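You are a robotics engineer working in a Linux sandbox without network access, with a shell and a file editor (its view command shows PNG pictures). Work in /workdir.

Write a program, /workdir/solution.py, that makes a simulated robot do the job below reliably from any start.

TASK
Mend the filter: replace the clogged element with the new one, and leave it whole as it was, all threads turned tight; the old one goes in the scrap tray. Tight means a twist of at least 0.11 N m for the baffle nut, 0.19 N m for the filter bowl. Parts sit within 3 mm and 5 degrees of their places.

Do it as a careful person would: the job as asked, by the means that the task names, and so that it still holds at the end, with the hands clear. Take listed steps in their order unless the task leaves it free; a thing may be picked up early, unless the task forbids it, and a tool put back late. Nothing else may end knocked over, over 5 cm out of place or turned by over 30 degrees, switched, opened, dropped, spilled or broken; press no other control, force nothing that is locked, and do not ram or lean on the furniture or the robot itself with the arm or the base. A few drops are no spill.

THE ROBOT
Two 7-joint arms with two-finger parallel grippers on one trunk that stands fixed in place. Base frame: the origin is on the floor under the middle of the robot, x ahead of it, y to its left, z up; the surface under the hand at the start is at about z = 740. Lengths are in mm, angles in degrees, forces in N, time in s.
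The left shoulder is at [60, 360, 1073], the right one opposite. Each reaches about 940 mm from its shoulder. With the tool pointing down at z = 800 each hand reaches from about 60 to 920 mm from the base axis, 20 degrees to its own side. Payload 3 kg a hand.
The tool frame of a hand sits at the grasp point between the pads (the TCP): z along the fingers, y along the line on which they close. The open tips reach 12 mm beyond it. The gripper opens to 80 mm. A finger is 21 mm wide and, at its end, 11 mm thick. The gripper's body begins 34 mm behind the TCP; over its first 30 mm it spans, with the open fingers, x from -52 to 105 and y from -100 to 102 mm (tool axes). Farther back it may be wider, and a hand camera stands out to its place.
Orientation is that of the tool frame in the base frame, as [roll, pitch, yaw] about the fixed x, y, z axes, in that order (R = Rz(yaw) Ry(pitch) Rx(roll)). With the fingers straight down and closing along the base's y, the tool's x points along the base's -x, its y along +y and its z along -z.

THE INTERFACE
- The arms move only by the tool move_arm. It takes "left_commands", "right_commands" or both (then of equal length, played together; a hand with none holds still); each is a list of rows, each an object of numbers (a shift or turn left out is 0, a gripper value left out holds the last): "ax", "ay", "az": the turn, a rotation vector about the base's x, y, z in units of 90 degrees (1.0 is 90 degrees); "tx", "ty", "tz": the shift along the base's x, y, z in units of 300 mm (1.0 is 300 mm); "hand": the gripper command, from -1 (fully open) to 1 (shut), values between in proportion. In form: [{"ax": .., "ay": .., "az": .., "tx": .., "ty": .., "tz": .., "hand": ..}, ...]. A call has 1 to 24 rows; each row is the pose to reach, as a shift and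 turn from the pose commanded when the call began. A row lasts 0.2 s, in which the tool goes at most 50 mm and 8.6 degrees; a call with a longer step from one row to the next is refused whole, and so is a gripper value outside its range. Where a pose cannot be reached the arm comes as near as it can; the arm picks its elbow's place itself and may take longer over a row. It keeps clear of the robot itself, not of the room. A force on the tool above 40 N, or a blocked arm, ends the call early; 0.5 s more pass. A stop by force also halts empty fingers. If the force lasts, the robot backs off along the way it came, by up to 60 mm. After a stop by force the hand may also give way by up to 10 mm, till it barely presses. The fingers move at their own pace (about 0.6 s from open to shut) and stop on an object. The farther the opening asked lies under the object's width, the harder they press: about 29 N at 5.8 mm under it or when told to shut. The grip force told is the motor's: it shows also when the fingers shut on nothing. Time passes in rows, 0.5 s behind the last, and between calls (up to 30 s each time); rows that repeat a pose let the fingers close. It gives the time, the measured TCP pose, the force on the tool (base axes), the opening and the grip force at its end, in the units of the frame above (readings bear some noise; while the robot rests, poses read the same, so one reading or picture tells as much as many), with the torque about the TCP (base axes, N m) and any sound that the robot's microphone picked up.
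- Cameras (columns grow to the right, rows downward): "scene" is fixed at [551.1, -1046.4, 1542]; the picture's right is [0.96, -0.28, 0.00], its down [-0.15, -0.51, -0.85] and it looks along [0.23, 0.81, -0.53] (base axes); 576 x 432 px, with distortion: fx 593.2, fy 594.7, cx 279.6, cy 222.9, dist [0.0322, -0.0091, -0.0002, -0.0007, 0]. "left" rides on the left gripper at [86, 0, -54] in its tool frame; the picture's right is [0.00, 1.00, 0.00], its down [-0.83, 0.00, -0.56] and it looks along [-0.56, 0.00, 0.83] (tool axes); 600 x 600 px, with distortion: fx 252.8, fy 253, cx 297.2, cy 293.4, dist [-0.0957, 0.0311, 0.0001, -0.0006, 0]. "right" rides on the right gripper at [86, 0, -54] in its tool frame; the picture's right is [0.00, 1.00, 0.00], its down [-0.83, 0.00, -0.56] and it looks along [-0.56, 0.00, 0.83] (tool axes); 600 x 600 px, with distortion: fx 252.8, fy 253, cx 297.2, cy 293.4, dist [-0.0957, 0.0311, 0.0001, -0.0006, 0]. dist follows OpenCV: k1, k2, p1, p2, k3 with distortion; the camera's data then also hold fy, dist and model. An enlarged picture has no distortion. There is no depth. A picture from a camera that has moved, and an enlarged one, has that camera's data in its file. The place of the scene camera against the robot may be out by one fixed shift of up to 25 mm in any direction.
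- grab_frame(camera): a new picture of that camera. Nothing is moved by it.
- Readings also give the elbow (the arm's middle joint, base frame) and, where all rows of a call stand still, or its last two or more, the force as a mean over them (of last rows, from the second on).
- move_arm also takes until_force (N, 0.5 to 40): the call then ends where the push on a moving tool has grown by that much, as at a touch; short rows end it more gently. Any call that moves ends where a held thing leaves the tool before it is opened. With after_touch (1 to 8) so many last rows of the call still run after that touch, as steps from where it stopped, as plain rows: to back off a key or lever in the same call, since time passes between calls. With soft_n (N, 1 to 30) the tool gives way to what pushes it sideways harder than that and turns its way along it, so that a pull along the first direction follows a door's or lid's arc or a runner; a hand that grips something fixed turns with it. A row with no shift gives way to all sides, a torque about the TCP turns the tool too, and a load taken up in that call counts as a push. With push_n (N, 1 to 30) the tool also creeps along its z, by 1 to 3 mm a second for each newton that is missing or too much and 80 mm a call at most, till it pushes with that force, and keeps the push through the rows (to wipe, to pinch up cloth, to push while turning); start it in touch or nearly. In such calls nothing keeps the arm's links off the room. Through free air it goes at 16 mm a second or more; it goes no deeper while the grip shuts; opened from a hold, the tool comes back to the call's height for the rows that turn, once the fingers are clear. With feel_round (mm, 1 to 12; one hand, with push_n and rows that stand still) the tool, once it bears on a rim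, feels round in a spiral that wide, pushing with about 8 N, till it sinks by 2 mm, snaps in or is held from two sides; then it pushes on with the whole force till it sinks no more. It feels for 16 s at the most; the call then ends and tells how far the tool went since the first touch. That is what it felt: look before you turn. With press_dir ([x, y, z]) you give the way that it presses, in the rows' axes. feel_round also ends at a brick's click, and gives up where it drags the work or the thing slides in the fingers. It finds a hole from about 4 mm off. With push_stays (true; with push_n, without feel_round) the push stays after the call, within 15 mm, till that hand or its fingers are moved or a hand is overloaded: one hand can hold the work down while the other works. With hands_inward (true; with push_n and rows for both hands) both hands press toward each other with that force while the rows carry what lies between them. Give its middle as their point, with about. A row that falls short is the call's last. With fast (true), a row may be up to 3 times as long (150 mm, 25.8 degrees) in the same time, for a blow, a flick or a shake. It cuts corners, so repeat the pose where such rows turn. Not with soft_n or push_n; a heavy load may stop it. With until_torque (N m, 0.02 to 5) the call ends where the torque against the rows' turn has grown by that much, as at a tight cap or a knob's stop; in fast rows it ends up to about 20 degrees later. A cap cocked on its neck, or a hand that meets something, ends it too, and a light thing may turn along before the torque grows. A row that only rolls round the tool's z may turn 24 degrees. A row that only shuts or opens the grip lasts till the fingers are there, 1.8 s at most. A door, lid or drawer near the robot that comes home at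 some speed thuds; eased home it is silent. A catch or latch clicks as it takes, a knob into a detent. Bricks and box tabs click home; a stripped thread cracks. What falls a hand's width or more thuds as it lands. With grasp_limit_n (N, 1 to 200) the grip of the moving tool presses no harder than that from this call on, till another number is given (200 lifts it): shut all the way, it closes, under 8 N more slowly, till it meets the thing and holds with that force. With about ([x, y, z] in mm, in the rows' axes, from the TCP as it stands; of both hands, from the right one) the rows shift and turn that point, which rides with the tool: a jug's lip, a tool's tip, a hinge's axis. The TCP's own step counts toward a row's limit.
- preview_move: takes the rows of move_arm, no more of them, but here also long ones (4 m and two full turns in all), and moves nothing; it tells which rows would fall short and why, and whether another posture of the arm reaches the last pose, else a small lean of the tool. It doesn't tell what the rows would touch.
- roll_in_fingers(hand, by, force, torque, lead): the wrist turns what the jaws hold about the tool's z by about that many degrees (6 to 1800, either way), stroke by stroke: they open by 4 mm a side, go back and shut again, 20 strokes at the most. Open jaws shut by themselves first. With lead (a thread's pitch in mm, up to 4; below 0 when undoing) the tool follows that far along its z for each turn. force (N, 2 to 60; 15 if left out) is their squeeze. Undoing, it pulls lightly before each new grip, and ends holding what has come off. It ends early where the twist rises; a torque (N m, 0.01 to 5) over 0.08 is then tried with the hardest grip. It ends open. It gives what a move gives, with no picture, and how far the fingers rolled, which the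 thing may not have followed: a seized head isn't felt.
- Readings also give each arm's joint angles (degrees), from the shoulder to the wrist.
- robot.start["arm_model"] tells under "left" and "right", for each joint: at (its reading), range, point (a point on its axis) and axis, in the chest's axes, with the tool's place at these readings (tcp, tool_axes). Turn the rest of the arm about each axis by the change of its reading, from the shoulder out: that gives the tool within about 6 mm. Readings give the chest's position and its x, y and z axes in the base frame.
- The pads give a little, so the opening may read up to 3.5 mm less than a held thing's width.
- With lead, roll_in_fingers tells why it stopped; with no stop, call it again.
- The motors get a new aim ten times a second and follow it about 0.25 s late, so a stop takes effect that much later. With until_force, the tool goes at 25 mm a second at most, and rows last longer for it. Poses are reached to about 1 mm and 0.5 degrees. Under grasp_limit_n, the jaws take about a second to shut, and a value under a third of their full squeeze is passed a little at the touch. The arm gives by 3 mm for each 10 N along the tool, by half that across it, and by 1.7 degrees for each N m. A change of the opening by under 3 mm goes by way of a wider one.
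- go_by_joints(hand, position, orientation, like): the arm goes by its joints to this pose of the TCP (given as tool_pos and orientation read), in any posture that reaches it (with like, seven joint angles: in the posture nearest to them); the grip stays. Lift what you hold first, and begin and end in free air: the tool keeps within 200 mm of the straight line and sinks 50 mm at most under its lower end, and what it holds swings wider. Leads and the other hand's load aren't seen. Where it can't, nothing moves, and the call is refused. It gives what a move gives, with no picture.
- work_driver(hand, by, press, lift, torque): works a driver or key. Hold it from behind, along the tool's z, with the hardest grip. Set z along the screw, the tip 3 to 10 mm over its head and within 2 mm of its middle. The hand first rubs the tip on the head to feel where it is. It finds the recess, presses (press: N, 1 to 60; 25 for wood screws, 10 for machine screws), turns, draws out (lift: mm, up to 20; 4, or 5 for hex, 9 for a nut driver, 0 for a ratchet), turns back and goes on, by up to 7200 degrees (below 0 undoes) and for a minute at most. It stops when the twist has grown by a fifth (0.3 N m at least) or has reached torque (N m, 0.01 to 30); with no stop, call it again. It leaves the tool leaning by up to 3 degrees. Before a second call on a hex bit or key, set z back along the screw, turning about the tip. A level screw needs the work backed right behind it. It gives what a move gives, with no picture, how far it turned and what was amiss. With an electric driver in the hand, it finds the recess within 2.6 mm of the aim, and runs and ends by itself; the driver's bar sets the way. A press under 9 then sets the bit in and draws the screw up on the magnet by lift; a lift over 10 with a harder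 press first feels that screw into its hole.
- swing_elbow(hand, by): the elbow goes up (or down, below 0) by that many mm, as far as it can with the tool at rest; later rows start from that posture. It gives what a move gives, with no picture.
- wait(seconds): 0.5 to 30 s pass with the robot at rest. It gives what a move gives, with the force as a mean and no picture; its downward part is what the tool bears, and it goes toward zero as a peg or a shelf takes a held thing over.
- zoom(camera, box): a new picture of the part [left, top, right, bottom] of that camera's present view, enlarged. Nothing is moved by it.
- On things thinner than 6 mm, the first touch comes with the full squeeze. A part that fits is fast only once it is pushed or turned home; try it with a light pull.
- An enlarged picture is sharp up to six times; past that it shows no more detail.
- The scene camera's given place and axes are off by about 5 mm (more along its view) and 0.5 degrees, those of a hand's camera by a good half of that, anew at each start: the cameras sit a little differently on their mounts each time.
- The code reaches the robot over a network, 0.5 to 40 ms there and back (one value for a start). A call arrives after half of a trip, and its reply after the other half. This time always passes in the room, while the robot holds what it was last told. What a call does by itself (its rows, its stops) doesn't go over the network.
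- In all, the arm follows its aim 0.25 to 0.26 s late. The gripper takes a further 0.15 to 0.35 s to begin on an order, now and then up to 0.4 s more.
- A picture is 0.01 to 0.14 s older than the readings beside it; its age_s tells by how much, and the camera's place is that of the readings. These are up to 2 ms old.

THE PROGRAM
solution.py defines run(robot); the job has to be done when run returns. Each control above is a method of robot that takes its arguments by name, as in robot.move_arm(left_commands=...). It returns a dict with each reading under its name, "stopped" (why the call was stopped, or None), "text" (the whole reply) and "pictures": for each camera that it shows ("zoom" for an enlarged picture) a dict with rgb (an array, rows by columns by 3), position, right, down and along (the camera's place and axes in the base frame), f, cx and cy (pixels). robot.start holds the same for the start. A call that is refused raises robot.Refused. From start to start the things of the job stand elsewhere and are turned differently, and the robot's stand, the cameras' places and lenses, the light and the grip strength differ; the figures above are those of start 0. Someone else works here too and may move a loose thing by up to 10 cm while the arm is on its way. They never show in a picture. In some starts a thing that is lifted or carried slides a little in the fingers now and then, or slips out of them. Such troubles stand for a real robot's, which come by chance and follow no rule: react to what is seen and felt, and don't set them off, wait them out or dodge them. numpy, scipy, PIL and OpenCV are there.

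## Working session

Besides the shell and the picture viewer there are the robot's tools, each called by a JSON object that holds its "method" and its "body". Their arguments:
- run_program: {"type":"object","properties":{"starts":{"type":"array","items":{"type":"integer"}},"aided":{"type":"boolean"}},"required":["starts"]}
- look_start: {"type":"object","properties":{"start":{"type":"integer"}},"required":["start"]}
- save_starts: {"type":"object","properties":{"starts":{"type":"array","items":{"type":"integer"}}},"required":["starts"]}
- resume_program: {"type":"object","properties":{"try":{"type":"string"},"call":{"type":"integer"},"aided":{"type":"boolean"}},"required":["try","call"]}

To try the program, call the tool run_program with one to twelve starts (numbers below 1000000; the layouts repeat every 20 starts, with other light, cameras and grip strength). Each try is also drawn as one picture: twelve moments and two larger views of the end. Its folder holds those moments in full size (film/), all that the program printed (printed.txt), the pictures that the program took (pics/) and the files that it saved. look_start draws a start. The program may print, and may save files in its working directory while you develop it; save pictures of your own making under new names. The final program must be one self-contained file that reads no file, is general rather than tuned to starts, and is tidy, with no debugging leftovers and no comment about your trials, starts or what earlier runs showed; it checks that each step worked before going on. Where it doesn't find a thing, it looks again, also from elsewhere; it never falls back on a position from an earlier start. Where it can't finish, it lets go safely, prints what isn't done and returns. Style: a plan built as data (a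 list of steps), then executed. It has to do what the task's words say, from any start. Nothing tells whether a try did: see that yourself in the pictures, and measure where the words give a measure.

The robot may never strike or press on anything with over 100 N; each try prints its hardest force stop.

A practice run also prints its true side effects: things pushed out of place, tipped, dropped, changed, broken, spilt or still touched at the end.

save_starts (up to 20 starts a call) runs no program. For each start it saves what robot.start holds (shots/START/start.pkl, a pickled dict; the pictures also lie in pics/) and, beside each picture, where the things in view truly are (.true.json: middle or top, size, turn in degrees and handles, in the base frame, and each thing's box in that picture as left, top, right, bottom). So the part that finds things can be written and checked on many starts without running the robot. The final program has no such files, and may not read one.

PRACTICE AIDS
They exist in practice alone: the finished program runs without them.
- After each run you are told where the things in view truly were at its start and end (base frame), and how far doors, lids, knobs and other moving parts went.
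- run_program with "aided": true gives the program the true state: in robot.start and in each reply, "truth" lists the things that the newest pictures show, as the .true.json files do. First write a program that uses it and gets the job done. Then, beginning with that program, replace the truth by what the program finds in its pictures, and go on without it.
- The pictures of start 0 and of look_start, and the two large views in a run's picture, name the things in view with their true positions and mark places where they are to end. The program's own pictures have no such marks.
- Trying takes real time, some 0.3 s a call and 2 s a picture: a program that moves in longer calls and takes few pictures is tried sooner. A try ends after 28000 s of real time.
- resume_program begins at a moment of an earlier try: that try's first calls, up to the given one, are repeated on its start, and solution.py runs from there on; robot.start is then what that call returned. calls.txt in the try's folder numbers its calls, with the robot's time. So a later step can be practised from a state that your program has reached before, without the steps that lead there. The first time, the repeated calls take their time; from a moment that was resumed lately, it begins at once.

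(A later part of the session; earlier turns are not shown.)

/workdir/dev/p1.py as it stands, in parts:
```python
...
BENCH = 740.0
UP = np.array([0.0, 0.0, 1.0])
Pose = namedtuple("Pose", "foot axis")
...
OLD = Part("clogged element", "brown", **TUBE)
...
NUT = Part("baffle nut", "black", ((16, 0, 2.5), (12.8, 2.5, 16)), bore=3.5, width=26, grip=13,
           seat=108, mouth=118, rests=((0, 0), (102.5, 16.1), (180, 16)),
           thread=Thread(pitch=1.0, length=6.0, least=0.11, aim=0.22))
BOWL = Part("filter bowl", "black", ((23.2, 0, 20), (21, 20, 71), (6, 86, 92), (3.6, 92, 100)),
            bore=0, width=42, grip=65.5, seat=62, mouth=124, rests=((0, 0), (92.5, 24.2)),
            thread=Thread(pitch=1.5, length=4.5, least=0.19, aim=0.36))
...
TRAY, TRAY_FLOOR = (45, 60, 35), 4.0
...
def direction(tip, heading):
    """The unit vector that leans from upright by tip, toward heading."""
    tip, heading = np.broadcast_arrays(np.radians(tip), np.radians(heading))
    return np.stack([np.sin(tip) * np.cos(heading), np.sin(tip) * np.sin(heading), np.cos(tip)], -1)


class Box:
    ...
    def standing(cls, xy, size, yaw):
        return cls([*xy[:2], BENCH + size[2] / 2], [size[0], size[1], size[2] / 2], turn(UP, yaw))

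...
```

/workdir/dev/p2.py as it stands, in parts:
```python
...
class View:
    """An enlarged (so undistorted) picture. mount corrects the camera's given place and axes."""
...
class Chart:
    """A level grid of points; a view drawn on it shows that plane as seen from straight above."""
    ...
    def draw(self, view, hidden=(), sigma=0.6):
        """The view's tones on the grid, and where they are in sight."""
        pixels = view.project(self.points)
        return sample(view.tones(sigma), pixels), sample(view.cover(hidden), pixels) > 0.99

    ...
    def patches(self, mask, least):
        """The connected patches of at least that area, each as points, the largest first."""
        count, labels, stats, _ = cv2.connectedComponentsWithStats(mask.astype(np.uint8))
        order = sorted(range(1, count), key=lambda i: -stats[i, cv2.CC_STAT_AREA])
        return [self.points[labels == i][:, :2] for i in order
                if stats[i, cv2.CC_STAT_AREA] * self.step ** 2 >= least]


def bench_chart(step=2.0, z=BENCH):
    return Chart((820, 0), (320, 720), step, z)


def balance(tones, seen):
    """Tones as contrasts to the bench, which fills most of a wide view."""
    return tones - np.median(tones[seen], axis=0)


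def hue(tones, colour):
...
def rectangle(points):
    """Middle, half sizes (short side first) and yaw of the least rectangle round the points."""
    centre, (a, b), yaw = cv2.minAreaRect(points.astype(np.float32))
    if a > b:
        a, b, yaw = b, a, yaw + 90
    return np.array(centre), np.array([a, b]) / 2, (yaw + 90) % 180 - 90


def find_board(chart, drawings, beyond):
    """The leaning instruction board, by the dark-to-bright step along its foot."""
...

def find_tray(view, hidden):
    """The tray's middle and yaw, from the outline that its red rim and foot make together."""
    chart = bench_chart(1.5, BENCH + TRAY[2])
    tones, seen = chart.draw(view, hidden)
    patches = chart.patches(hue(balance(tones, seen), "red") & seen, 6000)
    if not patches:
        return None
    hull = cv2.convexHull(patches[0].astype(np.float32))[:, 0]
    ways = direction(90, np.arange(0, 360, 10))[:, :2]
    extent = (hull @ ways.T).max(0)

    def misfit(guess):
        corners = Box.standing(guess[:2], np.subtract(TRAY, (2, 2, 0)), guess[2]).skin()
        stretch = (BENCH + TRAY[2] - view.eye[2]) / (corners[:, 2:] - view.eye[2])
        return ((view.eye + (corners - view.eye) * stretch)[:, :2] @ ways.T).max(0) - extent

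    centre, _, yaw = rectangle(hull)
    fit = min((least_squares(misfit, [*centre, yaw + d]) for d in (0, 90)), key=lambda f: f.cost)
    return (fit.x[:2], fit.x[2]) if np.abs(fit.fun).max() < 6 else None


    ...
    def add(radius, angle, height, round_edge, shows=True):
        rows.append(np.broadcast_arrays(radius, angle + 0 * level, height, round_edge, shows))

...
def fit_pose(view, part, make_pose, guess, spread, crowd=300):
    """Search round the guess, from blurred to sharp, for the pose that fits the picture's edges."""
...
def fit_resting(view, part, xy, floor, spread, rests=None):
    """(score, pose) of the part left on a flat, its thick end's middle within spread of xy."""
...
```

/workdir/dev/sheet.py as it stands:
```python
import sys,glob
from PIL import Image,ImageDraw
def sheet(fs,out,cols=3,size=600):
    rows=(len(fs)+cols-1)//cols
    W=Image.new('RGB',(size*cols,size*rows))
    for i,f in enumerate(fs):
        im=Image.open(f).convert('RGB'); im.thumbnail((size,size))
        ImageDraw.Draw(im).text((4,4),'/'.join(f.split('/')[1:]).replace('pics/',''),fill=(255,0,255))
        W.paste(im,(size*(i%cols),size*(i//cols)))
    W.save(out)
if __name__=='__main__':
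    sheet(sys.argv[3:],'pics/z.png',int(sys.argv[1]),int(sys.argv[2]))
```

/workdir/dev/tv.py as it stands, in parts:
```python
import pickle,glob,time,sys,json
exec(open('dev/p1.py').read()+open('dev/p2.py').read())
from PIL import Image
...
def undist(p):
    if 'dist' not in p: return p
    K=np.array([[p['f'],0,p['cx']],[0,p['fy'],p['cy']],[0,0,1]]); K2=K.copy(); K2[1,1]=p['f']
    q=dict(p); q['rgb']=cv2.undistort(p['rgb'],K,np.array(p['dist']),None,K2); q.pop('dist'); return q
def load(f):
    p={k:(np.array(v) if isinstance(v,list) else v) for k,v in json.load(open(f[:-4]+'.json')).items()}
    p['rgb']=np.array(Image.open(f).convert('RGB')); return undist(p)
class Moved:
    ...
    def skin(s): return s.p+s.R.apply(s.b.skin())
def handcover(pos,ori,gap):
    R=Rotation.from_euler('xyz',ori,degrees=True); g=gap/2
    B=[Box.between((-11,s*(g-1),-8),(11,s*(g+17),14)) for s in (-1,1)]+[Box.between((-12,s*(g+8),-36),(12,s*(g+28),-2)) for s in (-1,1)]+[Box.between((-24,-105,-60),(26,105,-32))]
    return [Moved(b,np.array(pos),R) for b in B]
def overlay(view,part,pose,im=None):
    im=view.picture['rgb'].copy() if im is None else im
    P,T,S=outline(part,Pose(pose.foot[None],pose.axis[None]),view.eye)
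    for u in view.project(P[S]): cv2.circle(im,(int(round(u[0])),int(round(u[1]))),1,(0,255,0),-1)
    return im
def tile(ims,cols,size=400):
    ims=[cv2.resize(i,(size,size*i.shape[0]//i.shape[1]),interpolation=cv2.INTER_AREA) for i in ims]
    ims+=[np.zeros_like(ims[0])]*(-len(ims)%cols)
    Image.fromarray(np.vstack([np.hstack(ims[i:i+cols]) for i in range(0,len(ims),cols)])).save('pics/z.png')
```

View /workdir/start0/pics/000_scene.png

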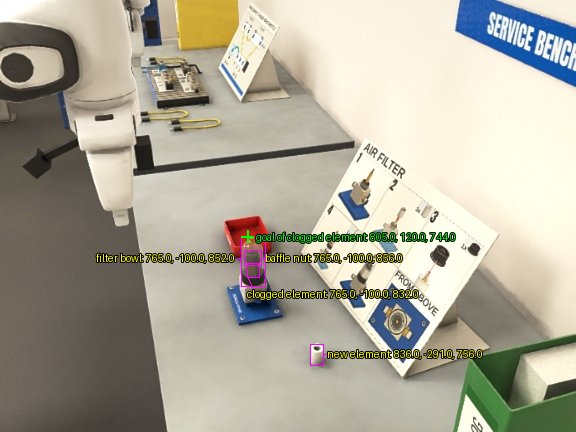

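```bash
cd /workdir && python3 - <<'E'
import pickle,json
V=pickle.load(open('runs/009_start1/views.pkl','rb'))
for k,v in V[-1]['truth'].items(): print(k,v)
print([ (v['tag'],v['hand'],v['pic']['rgb'].shape,round(v['pic']['f'],1),v['pos']) for v in V])
E
cat dev/e5.py; ls runs; cat runs/009_start1/printed.txt | tail -5; ls runs/009_start1
```

```text
new element {'name': 'new element', 'centre': [847.0, -281.0, 756.0], 'size': [23.0, 23.0, 32.0], 'yaw': -88.0, 'tilt': 0, 'foot_top_z': [740.0, 772.0]}
baffle nut {'name': 'baffle nut', 'centre': [765.0, -250.0, 856.0], 'size': [32.0, 32.0, 16.0], 'yaw': -90.0, 'tilt': 0, 'foot_top_z': [848.0, 864.0]}
filter bowl {'name': 'filter bowl', 'centre': [765.0, -250.0, 852.0], 'size': [47.0, 46.0, 100.0], 'yaw': -90.0, 'tilt': 0, 'foot_top_z': [802.0, 902.0]}
clogged element {'name': 'clogged element', 'centre': [765.0, -250.0, 832.0], 'size': [23.0, 23.0, 32.0], 'yaw': -90.0, 'tilt': 0, 'foot_top_z': [816.0, 848.0]}
scrap tray {'name': 'scrap tray', 'centre': [805.0, -30.0, 757.0], 'size': [120.0, 90.0, 35.0], 'yaw': -90.0, 'tilt': 0, 'foot_top_z': [740.0, 775.0]}
leaflet {'name': 'leaflet', 'centre': [1003.0, -302.0, 873.0], 'size': [420.0, 193.0, 265.0], 'yaw': -86.0, 'tilt': 0, 'foot_top_z': [740.0, 1005.0]}
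[('survey', 'left', (600, 600, 3), 252.8, [659.7, 199.4, 1018.7]), ('survey', 'right', (600, 600, 3), 252.8, [658.6, -199.6, 1020.1]), ('calib', 'right', (600, 600, 3), 651.7, [765.8, -248.6, 991.0]), ('calib', 'right', (600, 600, 3), 656.7, [765.6, -249.7, 934.4]), ('calib', 'right', (600, 600, 3), 657.2, [765.3, -251.5, 935.6]), ('calib', 'right', (600, 600, 3), 657.0, [765.0, -250.3, 935.3]), ('calib', 'right', (600, 600, 3), 606.4, [674.9, -249.2, 928.5]), ('calib', 'left', (600, 600, 3), 649.8, [651.8, -148.3, 936.8]), ('element', 'right', (600, 600, 3), 1488.0, [836.1, -286.0, 938.8])]
import pickle
def run(robot):
    b=B(robot); out=[]
    def keep(tag,h,r):
        p=list(r['pictures'].values())[0]
        out.append(dict(tag=tag,hand=h,pic=p,pos=b.last[h+'_tool_pos'],ori=b.last[h+'_orientation'],gap=b.last[h+'_finger_gap'],truth=dict(b.truth)))
    for h,s in (('left',1),('right',-1)):
        b.go(h,[660,200*s,1020],0,(0,0))
    for h in ('left','right'): keep('survey',h,b.note(robot.grab_frame(camera=h)))
    c=np.array(b.truth['filter bowl']['centre'])
    W='left' if c[1]>-20 else 'right'; O='right' if W=='left' else 'left'
    sg={'left':1,'right':-1}
    b.go(O,[520,400*sg[O],1020])
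    for yaw,z in ((-60,990),(0,935),(90,935),(180,935)):
        b.go(W,[c[0],c[1],z],-sg[W]*yaw,(0,0),hold=1); b.show(W)
        keep('calib',W,b.zoom(W,[c[0],c[1],800],110))
    b.go(W,[c[0]-30,c[1],960],0,(0,0)); b.go(W,[c[0]-90,c[1],930],0,(0,-22),hold=1); b.show(W)
    keep('calib',W,b.zoom(W,[c[0],c[1],815],120))
    b.go(W,[520,400*sg[W],1020],0,(0,0))
    e=np.array(b.truth['new element']['centre'])
    for h in (O,):
        d=c[:2]-SH[h][:2]; L=np.linalg.norm(d); az=np.degrees(np.arctan2(d[1],d[0]))
        q=SH[h][:2]+d/L*min(L,780)
        b.go(h,[q[0],q[1],935],az,(0,0),hold=1); b.show(h)
        keep('calib',h,b.zoom(h,[c[0],c[1],800],110))
        if h=='left': b.go(h,[520,400*sg[h],1020],0,(0,0))
    h='right'
    d=e[:2]-SH[h][:2]; L=np.linalg.norm(d); az=np.degrees(np.arctan2(d[1],d[0]))
    q=SH[h][:2]+d/L*min(L,780)
    b.go(h,[q[0],q[1],935],az,(0,0),hold=1); keep('element',h,b.zoom(h,e,50))
    if np.linalg.norm(e[:2]-c[:2])>170:
        b.go(h,[q[0],q[1],820],az,(0,0),hold=1); keep('element',h,b.zoom(h,e,55))
        b.zoom('scene',b.pose(h)[0]+[0,0,60],90)
    pickle.dump(out,open('views.pkl','wb'))
002_start2
003_start0
004_start0
005_start0
006_start0
007_start0
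008_start0
009_start1
009_start13
009_start15
009_start17
009_start18
009_start2
009_start4
009_start8
010_start0
010_start1
010_start3
 t 11.3 [765.6, -249.7, 934.4] yaw 0.0 [ 0.2 -0.3] F [-1.1, 0.3, -0.9] T [0.05, 0.04, 0.01] gap 80.0 0.0  
 t 14.6 [765.3, -251.5, 935.6] yaw 90.0 [ 0.  -0.2] F [0.3, 1.3, -0.4] T [-0.03, 0.02, -0.04] gap 80.0 0.2  
 t 17.8 [765.0, -250.3, 935.3] yaw 179.9 [-0.2 -0.2] F [0.3, 0.3, 0.4] T [-0.01, -0.01, -0.03] gap 80.0 0.0  
 t 24.3 [674.9, -249.2, 928.5] yaw 0.3 [ -0.1 -22.1] F [-0.2, 0.6, 0.2] T [0.01, 0.03, 0.0] gap 80.0 0.0  
 t 29.8 [651.8, -148.3, 936.8] yaw -41.0 [-0.1 -0. ] F [0.2, -0.3, -0.6] T [0.0, 0.0, 0.01] gap 80.1 0.0  
calls.txt
film
film.png
pics
printed.txt
solution.py
views.pkl
```

```bash
cd /workdir && cat > dev/t3.py <<'E'
exec(open('dev/tv.py').read())
ims=[]
for f in sorted(glob.glob('runs/009*/views.pkl'))[:4]:
    V=pickle.load(open(f,'rb')); T=V[-1]['truth']; c=np.array(T['filter bowl']['centre'])
    for v in V[:2]:
        view=View(undist(v['pic'])); h=handcover(v['pos'],v['ori'],v['gap'])
        ch=Chart(c[:2]+[40,220],(130,130),1.0,BENCH+35)
        t0,s0=bench_chart().draw(view,h); g=np.median(t0[s0],0)
        t,s=ch.draw(view,h); t=t-g
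        im=(np.clip(np.exp(t)*128,0,255)*(.5+.5*s[...,None])).astype('u1')
        m=(hue(t,'red')&s).astype('u1')
        cs,_=cv2.findContours(m,cv2.RETR_LIST,cv2.CHAIN_APPROX_NONE); cv2.drawContours(im,cs,-1,(0,255,0),1)
        ims.append(im)
tile(ims,4,300)
E
python3 dev/t3.py
```

```text
(no output)
```

View /workdir/pics/z.png

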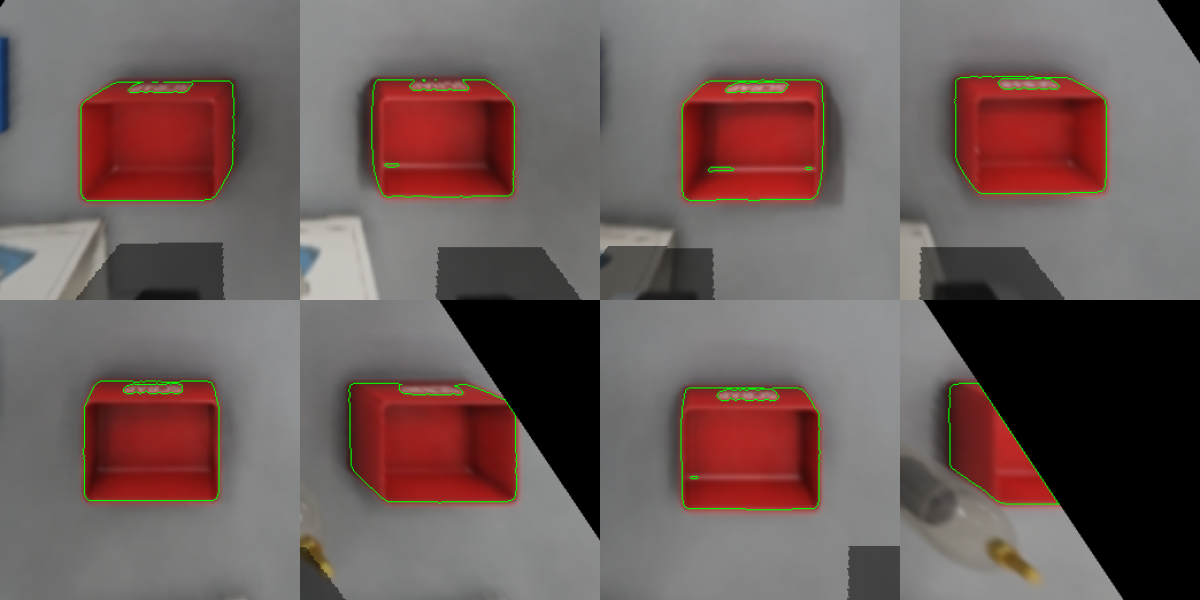

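```bash
cd /workdir && cat > dev/t3.py <<'E'
exec(open('dev/tv.py').read())
for f in sorted(glob.glob('runs/009*/views.pkl')):
    V=pickle.load(open(f,'rb')); T=V[-1]['truth']; c=np.array(T['filter bowl']['centre'])
    o=[]
    for v in V[:2]:
        view=View(undist(v['pic'])); h=handcover(v['pos'],v['ori'],v['gap'])
        tr=find_tray(view,h); o.append(tr and ((tr[0]-c[:2]-[40,220]).round(1),round(tr[1],1)))
    print(f[9:16],c[1],o)
E
python3 dev/t3.py; R=runs/006_start0/pics; python3 dev/sheet.py 4 380 $R/076_zoom.png $R/084_zoom.png $R/086_zoom.png $R/214_zoom.png $R/220_zoom.png $R/223_zoom.png $R/234_zoom.png $R/235_zoom.png; cat $R/076_zoom.json | tr -d ' \n' | cut -c1-600
```

```text
start1/ -250.0 [(array([ 1.4, -2.7]), np.float64(-0.0)), None]
start13 -150.0 [(array([ 1.2, -1.1]), np.float64(0.0)), None]
start15 -50.0 [(array([2. , 1.1]), np.float64(-0.0)), None]
start17 50.0 [(array([8.8, 1.5]), np.float64(-0.2)), None]
start18 -100.0 [(array([2.5, 2.1]), np.float64(0.0)), (array([4.9, 2.9]), np.float64(0.1))]
start2/ 0.0 [(array([-3.1, -1.1]), np.float64(-0.0)), None]
start4/ 50.0 [(array([-0.5,  5.6]), np.float64(-0.0)), None]
start8/ 0.0 [(array([-0.6,  0.4]), np.float64(0.2)), None]
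{"position":[678.1,-100.0,1010.0],"right":[-0.0097,0.9999,-0.0089],"down":[0.8258,0.013,0.5638],"along":[0.5639,-0.0018,-0.8259],"f":653.7,"cx":300.0,"cy":138.0,"age_s":0.051}
```

View /workdir/pics/z.png

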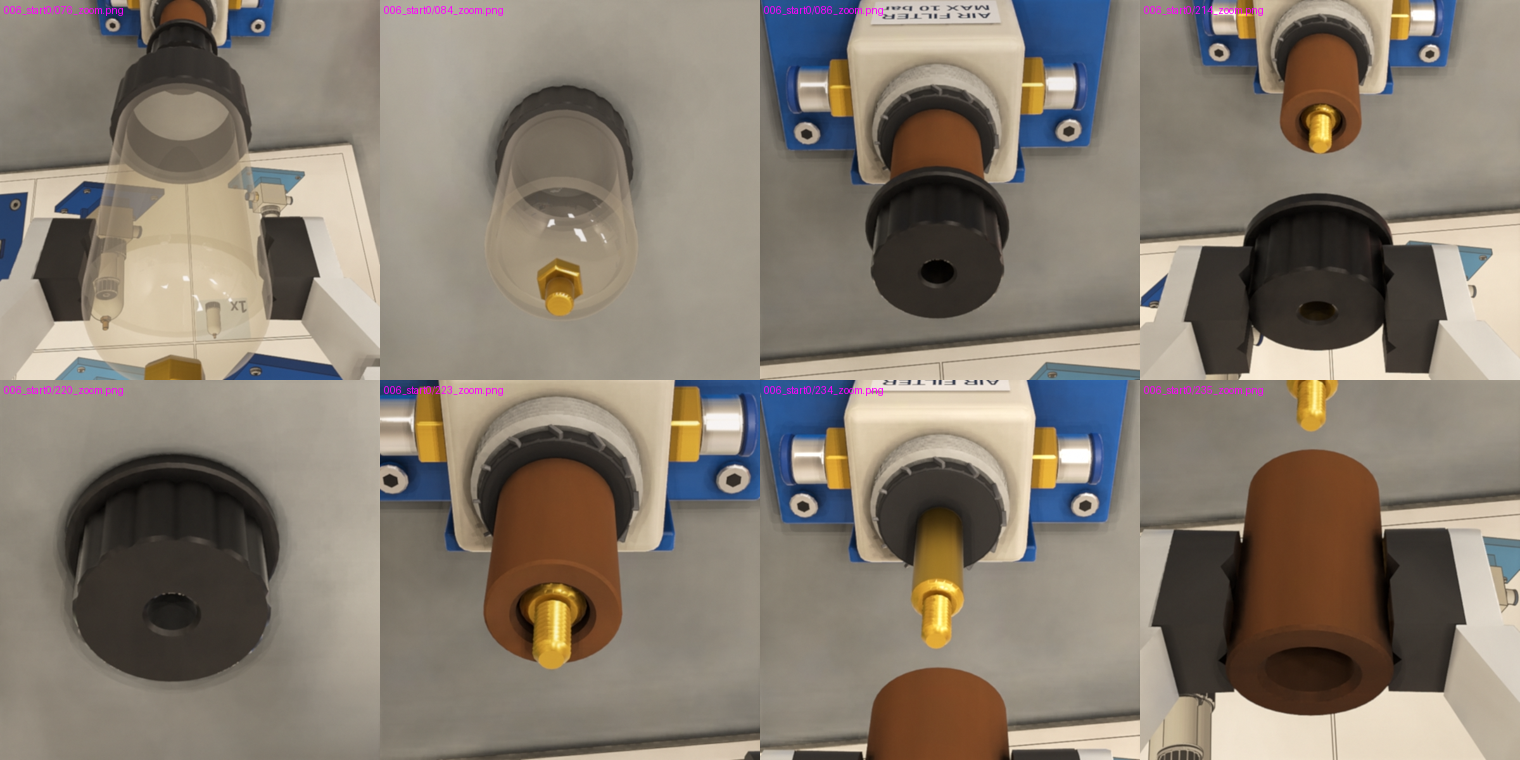

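```bash
cd /workdir && cat > dev/t3.py <<'E'
exec(open('dev/tv.py').read())
V=pickle.load(open('runs/009_start1/views.pkl','rb')); v=V[1]
view=View(undist(v['pic'])); h=handcover(v['pos'],v['ori'],v['gap'])
chart = bench_chart(1.5, BENCH + TRAY[2]); tones, seen = chart.draw(view, h)
for p in chart.patches(hue(balance(tones, seen), "red") & seen, 3000): print(rectangle(p))
R='runs/006_start0/pics/%03d_zoom.png'; ims=[]
def tool(view):
    M=np.array([[0,1,0],[-.8265,0,-.563],[-.563,0,.8265]]); A=view.axes.T@M
    return view.eye-A@[86,0,-54],A
for n,part in ((76,BOWL),(214,NUT),(235,OLD)):
    view=View(load(R%n)); p,A=tool(view); t0=time.time()
    def mk(q):
        ax=direction(q[:,2],0)*[1,1,-1]
        return Pose(p+(np.c_[q[:,0],q[:,3],3.5+q[:,1]]-part.grip*ax)@A.T,ax@A.T)
    for g in ([0,0,0,0],[1,3,4,0],[-2,-3,-5,0]):
        s,pose=fit_pose(view,part,mk,g,(2,4,5,.5))
        ax=pose.axis@A; print(part.name,round(s,2),(pose.foot+part.grip*pose.axis-p)@A,'foot',(pose.foot-p)@A,round(np.degrees(np.arctan2(ax[0],-ax[2])),1),round(time.time()-t0,1))
    ims.append(overlay(view,part,pose))
for n,part,xy in ((84,BOWL,(641,-329)),(220,NUT,(659,-200))):
    view=View(load(R%n)); t0=time.time()
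    for rest in part.rests:
        s,pose=fit_resting(view,part,np.add(xy,(3,-2)),BENCH,8,[rest]); print(part.name,rest,round(s,2),pose,round(time.time()-t0,1))
        if rest[0]==0: ims.append(overlay(view,part,pose))
view=View(load(R%86))
s,pose=fit_pose(view,NUT,lambda q:Pose(q[:,:3],UP+0*q[:,:3]),[765,-100,851],(1,1,3)); print(s,pose); ims.append(overlay(view,NUT,pose))
tile(ims,3,400)
E
python3 dev/t3.py
```

```text
(array([794.5, -36. ]), array([51. , 61.5]), 0.0)
filter bowl 0.45 [-4.03 -3.16  7.27] foot [-6.82 -3.15 72.72] 2.4 0.4
filter bowl 0.46 [-3.95 -3.06  6.01] foot [-5.6  -3.06 71.5 ] 1.5 0.9
filter bowl 0.49 [-4.58 -3.09  4.65] foot [-4.2  -3.08 70.16] -0.3 1.5
baffle nut 0.73 [-6.56 -2.48  6.41] foot [-7.38 -2.48 19.38] 3.6 0.6
baffle nut 0.73 [-6.52 -2.49  6.38] foot [-7.36 -2.49 19.35] 3.7 1.0
baffle nut 0.73 [-6.51 -2.49  6.37] foot [-7.33 -2.48 19.34] 3.6 1.3
clogged element 0.66 [-4.5  -2.43  4.63] foot [-5.15 -2.43 25.12] 1.8 0.3
clogged element 0.61 [-4.67 -2.49  4.65] foot [-4.73 -2.49 25.15] 0.2 0.5
clogged element 0.71 [-5.06 -2.71  5.21] foot [-5.5  -2.71 25.71] 1.2 0.7
filter bowl (0, 0) 0.49 Pose(foot=array([ 645.1 , -333.32,  740.  ]), axis=array([-0.,  0.,  1.])) 0.3
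filter bowl (92.5, 24.2) 0.17 Pose(foot=array([ 624.72, -338.66,  764.2 ]), axis=array([ 0.95,  0.31, -0.04])) 1.2
baffle nut (0, 0) 0.6 Pose(foot=array([ 661.79, -203.77,  740.  ]), axis=array([0., 0., 1.])) 0.4
baffle nut (102.5, 16.1) 0.47 Pose(foot=array([ 649.82, -208.83,  756.1 ]), axis=array([ 0.76,  0.61, -0.22])) 1.7
baffle nut (180, 16) 0.51 Pose(foot=array([ 657.81, -203.68,  756.  ]), axis=array([ 0.,  0., -1.])) 1.9
0.730346179399334 Pose(foot=array([ 769.78, -103.49,  846.47]), axis=array([0., 0., 1.]))
```

View /workdir/pics/z.png

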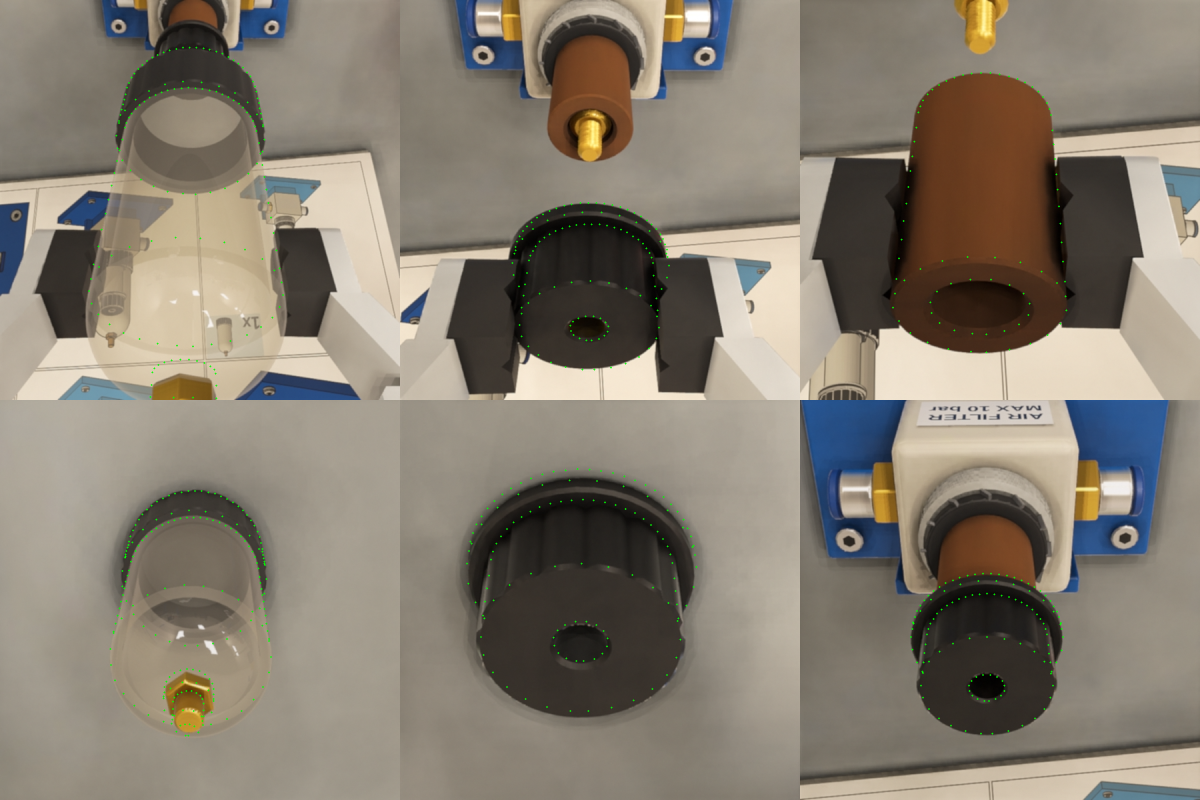

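```bash
cd /workdir && cat > dev/t3.py <<'E'
exec(open('dev/tv.py').read())
data=[]
for f in sorted(glob.glob('runs/009*/views.pkl')):
    V=pickle.load(open(f,'rb')); T=V[-1]['truth']; c=np.array(T['filter bowl']['centre'])
    for v in V[:2]:
        view=View(undist(v['pic'])); h=handcover(v['pos'],v['ori'],v['gap'])
        chart = bench_chart(1.5, BENCH + TRAY[2]); tones, seen = chart.draw(view, h)
        P=chart.patches(hue(balance(tones, seen), "red") & seen, 6000)
        if not P: continue
        hull = cv2.convexHull(P[0].astype(np.float32))[:, 0]
        ways = direction(90, np.arange(0, 360, 10))[:, :2]
        extent = (hull @ ways.T).max(0)
        def misfit(g,shrink,rad):
            corners = Box.standing(g[:2], np.subtract(TRAY, (shrink+rad,shrink+rad, 0)), g[2]).skin()
            stretch = (BENCH + TRAY[2] - view.eye[2]) / (corners[:, 2:] - view.eye[2])
            return ((view.eye + (corners - view.eye) * stretch)[:, :2] @ ways.T).max(0)+rad - extent
        o=[]
        for a in ((2,0),(2,5),(3,5),(4,5)):
            fit=least_squares(misfit,[*rectangle(hull)[0],0],args=a); o.append(round(float(np.abs(fit.fun).max()),1))
        print(f[9:16],v['hand'],o,(fit.x[:2]-c[:2]-[40,220]).round(1),fit.x[2].round(1))
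E
python3 dev/t3.py
```

```text
start1/ left [4.2, 2.7, 1.7, 3.1] [ 2.  -3.3] -0.4
start1/ right [6.5, 4.9, 3.6, 2.8] [ 0.2 -0.1] 0.5
start13 left [3.9, 2.7, 2.5, 3.7] [ 2.  -1.5] 0.4
start13 right [7.3, 5.7, 4.4, 3.1] [-3.1 -6.3] 0.9
start15 left [3.7, 2.2, 1.8, 3.0] [2.9 0.9] 0.4
start15 right [6.2, 4.6, 3.3, 2.3] [3.7 1.1] 1.1
start17 left [3.2, 1.8, 2.8, 4.2] [9.6 1.7] 0.4
start18 left [4.0, 2.3, 2.2, 3.6] [3.3 1.8] 0.6
start18 right [3.8, 2.8, 1.5, 2.8] [5.4 3.7] 0.8
start2/ left [5.2, 3.6, 2.1, 2.7] [-2.2 -1. ] 0.1
start2/ right [29.5, 27.8, 26.6, 25.4] [ 3.5 -7.4] -1.5
start4/ left [4.2, 2.5, 2.1, 3.1] [0.3 5.9] -0.6
start4/ right [52.0, 50.4, 49.1, 47.9] [  6.1 -35.9] -0.0
start8/ left [4.3, 2.6, 1.9, 3.1] [0.3 0.4] 0.7
start8/ right [33.8, 32.3, 31.0, 29.8] [12.7 -7.3] -2.7
```

```bash
cd /workdir && python3 - <<'E'
s=open('dev/p2.py').read()
s=s.replace('''        corners = Box.standing(guess[:2], np.subtract(TRAY, (2, 2, 0)), guess[2]).skin()
        stretch = (BENCH + TRAY[2] - view.eye[2]) / (corners[:, 2:] - view.eye[2])
        return ((view.eye + (corners - view.eye) * stretch)[:, :2] @ ways.T).max(0) - extent
''','''        corners = Box.standing(guess[:2], np.subtract(TRAY, (8, 8, 0)), guess[2]).skin()
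        stretch = (BENCH + TRAY[2] - view.eye[2]) / (corners[:, 2:] - view.eye[2])
        return ((view.eye + (corners - view.eye) * stretch)[:, :2] @ ways.T).max(0) + 5 - extent
''').replace("np.abs(fit.fun).max() < 6 else None","np.abs(fit.fun).max() < 8 else None")
s=s.replace('''def find_tray(view''','''def find_binders(chart, drawings):
    """A tall box over each big green patch."""
    green = np.any([hue(tones, "green") & seen for tones, seen in drawings], axis=0)
    return [Box.standing(centre, (*half + 10, 330), yaw)
            for centre, half, yaw in map(rectangle, chart.patches(green, 2500))]


def find_bench(chart, drawings):
    """The outline of the bench top: the widest stretch of even, middling grey."""
    even = []
    for tones, seen in drawings:
        grey = tones.mean(-1)
        slope = np.hypot(*np.gradient(cv2.GaussianBlur(grey, (0, 0), 1), chart.step))
        even.append(seen & hue(tones, "plain") & (np.abs(grey) < 0.4) & (slope < 0.012))
    even = cv2.erode(np.any(even, axis=0).astype(np.uint8), np.ones((5, 5), np.uint8))
    return cv2.convexHull(chart.patches(even, 0)[0].astype(np.float32))


def find_tray(view''')
open('dev/p2.py','w').write(s)
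E
cat > dev/t3.py <<'E'
exec(open('dev/tv.py').read())
ims=[]
for f in sorted(glob.glob('runs/009*/views.pkl')):
    V=pickle.load(open(f,'rb')); T=V[-1]['truth']; c=np.array(T['filter bowl']['centre']); t0=time.time()
    S=[(View(undist(v['pic'])),handcover(v['pos'],v['ori'],v['gap'])) for v in V[:2]]
    ch=bench_chart()
    def dr(extra):
        return [(balance(t,s),s) for t,s in (ch.draw(v,h+extra) for v,h in S)]
    board=find_board(ch,dr([]),820); D=dr([board]); bi=find_binders(ch,D); hull=find_bench(ch,D)
    print(f[9:16],c[1],[(b.centre.round(),b.half.round()) for b in bi],hull.min(0),hull.max(0),round(time.time()-t0,1))
    im=np.where((ch.points[...,1:2]>0)&D[0][1][...,None]|~D[1][1][...,None],D[0][0],D[1][0]); im=(np.clip(np.exp(im)*128,0,255)*(.4+.6*(D[0][1]|D[1][1])[...,None])).astype('u1')
    ix=lambda P:np.int32((P[...,:2]-[500,-720])[...,::-1]/2)
    cv2.polylines(im,[ix(hull)],True,(0,255,0),2)
    for b in bi: cv2.polylines(im,[cv2.convexHull(ix(b.skin()))],True,(255,0,255),2)
    ims.append(im)
tile(ims,2,600)
E
python3 dev/t3.py
```

```text
start1/ -250.0 [] [[ 564. -720.]] [[1140.  388.]] 2.5
start13 -150.0 [(array([1000., -702.,  905.]), array([ 28., 126., 165.]))] [[ 566. -704.]] [[1140.  488.]] 2.0
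start15 -50.0 [(array([1007., -653.,  905.]), array([ 77., 125., 165.]))] [[ 566. -692.]] [[1140.  590.]] 1.9
start17 50.0 [(array([ 986., -598.,  905.]), array([ 62., 151., 165.]))] [[ 562. -598.]] [[1140.  696.]] 2.0
start18 -100.0 [(array([1003., -679.,  905.]), array([ 51., 127., 165.]))] [[ 566. -706.]] [[1140.  542.]] 1.8
start2/ 0.0 [(array([ 988., -640.,  905.]), array([ 85., 146., 165.]))] [[ 562. -648.]] [[1140.  636.]] 1.8
start4/ 50.0 [(array([ 975., -586.,  905.]), array([ 62., 150., 165.]))] [[ 564. -586.]] [[1140.  698.]] 2.0
start8/ 0.0 [(array([ 993., -638.,  905.]), array([ 84., 151., 165.]))] [[ 564. -640.]] [[1140.  638.]] 1.6
```

View /workdir/pics/z.png

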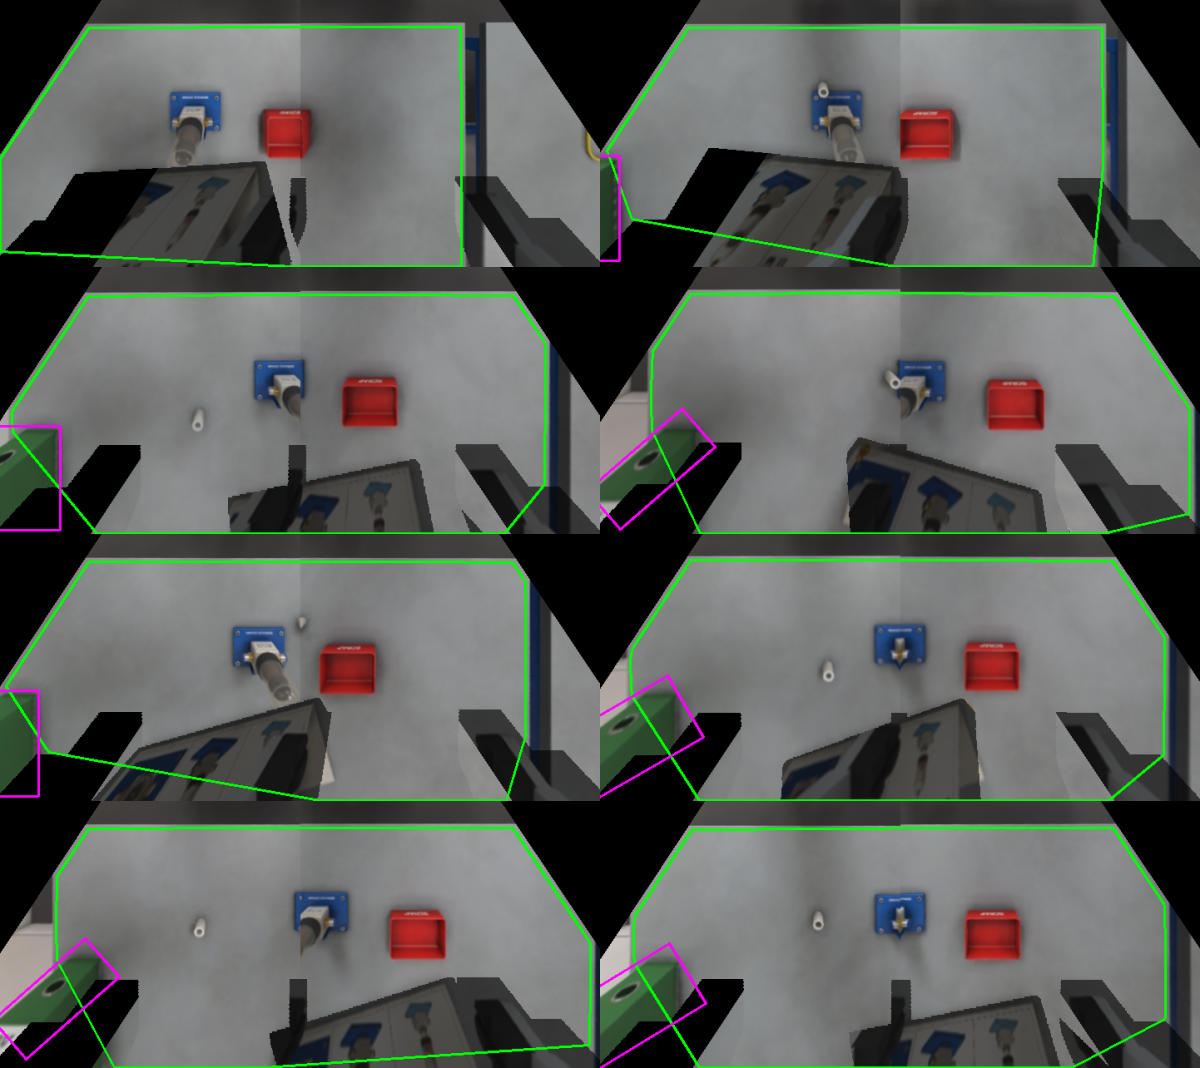

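```bash
cd /workdir && python3 - <<'E'
import pickle
for i in range(20):
    s=pickle.load(open(f'shots/{i}/start.pkl','rb'))
    p=s['pictures']['left']
    print(i,s['chest position'],s['left_orientation'],s['right_orientation'],round(p['f']),round(p['cx']),round(p['cy']),end=' | ' if i%2==0 else '\n')
print(s.keys())
E
grep -n "until_torque\|push_n" dev/e4.py; grep -h -i "stopp" runs/008*/printed.txt runs/008*/calls.txt | head -3 | cut -c1-300; head -5 runs/008*/calls.txt | cut -c1-200
```

```text
0 [0.1, -0.0, 1073.1] [-180.0, 0.0, -180.0] [-180.0, 0.0, -180.0] 253 297 293 | 1 [-0.1, -0.1, 1073.0] [-180.0, 0.0, 180.0] [180.0, 0.0, 180.0] 253 297 293
2 [-0.0, 0.1, 1072.9] [180.0, 0.0, 180.0] [180.0, 0.0, 180.0] 253 297 293 | 3 [0.0, -0.1, 1072.9] [-180.0, 0.0, 180.0] [180.0, 0.0, -180.0] 253 297 293
4 [0.1, 0.0, 1072.8] [180.0, 0.0, 180.0] [180.0, 0.0, 180.0] 253 297 293 | 5 [-0.2, -0.1, 1073.1] [-180.0, 0.0, -180.0] [180.0, 0.0, 180.0] 253 297 293
6 [0.0, -0.0, 1073.1] [180.0, 0.0, 180.0] [180.0, 0.0, -180.0] 253 297 293 | 7 [0.1, -0.0, 1072.9] [180.0, 0.0, -180.0] [-180.0, 0.0, 180.0] 253 297 293
8 [0.0, -0.1, 1073.0] [180.0, 0.0, 180.0] [-180.0, 0.0, 180.0] 253 297 293 | 9 [0.0, -0.1, 1073.1] [-180.0, 0.0, 180.0] [180.0, 0.0, 180.0] 253 297 293
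10 [-0.1, -0.2, 1073.0] [-180.0, 0.0, 180.0] [180.0, 0.0, -180.0] 253 297 293 | 11 [0.1, -0.0, 1072.9] [180.0, 0.0, -180.0] [180.0, 0.0, -180.0] 253 297 293
12 [-0.1, 0.1, 1073.0] [180.0, 0.0, 180.0] [-180.0, 0.0, 180.0] 253 297 293 | 13 [0.1, -0.0, 1072.9] [-180.0, 0.0, -180.0] [180.0, 0.0, -180.0] 253 297 293
14 [0.1, -0.3, 1072.9] [180.0, 0.0, 180.0] [-180.0, 0.0, -180.0] 253 297 293 | 15 [-0.0, -0.0, 1073.1] [-180.0, 0.0, 180.0] [-180.0, 0.0, -180.0] 253 297 293
16 [0.0, -0.1, 1073.2] [-180.0, 0.0, 180.0] [-180.0, 0.0, 180.0] 253 297 293 | 17 [-0.0, -0.0, 1073.2] [180.0, 0.0, 180.0] [-180.0, 0.0, -180.0] 253 297 293
18 [0.0, 0.2, 1072.9] [-180.0, 0.0, 180.0] [-180.0, 0.0, 180.0] 253 297 293 | 19 [-0.0, -0.1, 1072.9] [180.0, 0.0, 180.0] [-180.0, 0.0, -180.0] 253 297 293
dict_keys(['stopped', 'text', 'time_s', 'left_tool_pos', 'left_orientation', 'left_wrist_force', 'left_wrist_torque', 'left_finger_gap', 'left_gripper_force', 'left_joint angles', 'left_elbow', 'right_tool_pos', 'right_orientation', 'right_wrist_force', 'right_wrist_torque', 'right_finger_gap', 'right_gripper_force', 'right_joint angles', 'right_elbow', 'chest position', 'chest axes', 'pictures', 'arm_model'])
5:        r=b.go(h,yaw=-70,astep=12,push_n=4,until_torque=tq); b.show(h,'turned'); print('     ',extra(r)[:300])
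stopped in row 13 (right hand): the force on the tool changed by as much as was asked; the commanded pose now lies on the row's line, as far along as the tool got
      stopped in row 2 (right hand): the torque grew by the amount asked; the commanded pose is now the measured one
      stopped in row 23 (right hand): the torque grew by the amount asked; the commanded pose is now the measured one
1 2.5 s move_arm
2 3.4 s move_arm
3 4.2 s move_arm
4 4.9 s move_arm
5 5.6 s move_arm
```

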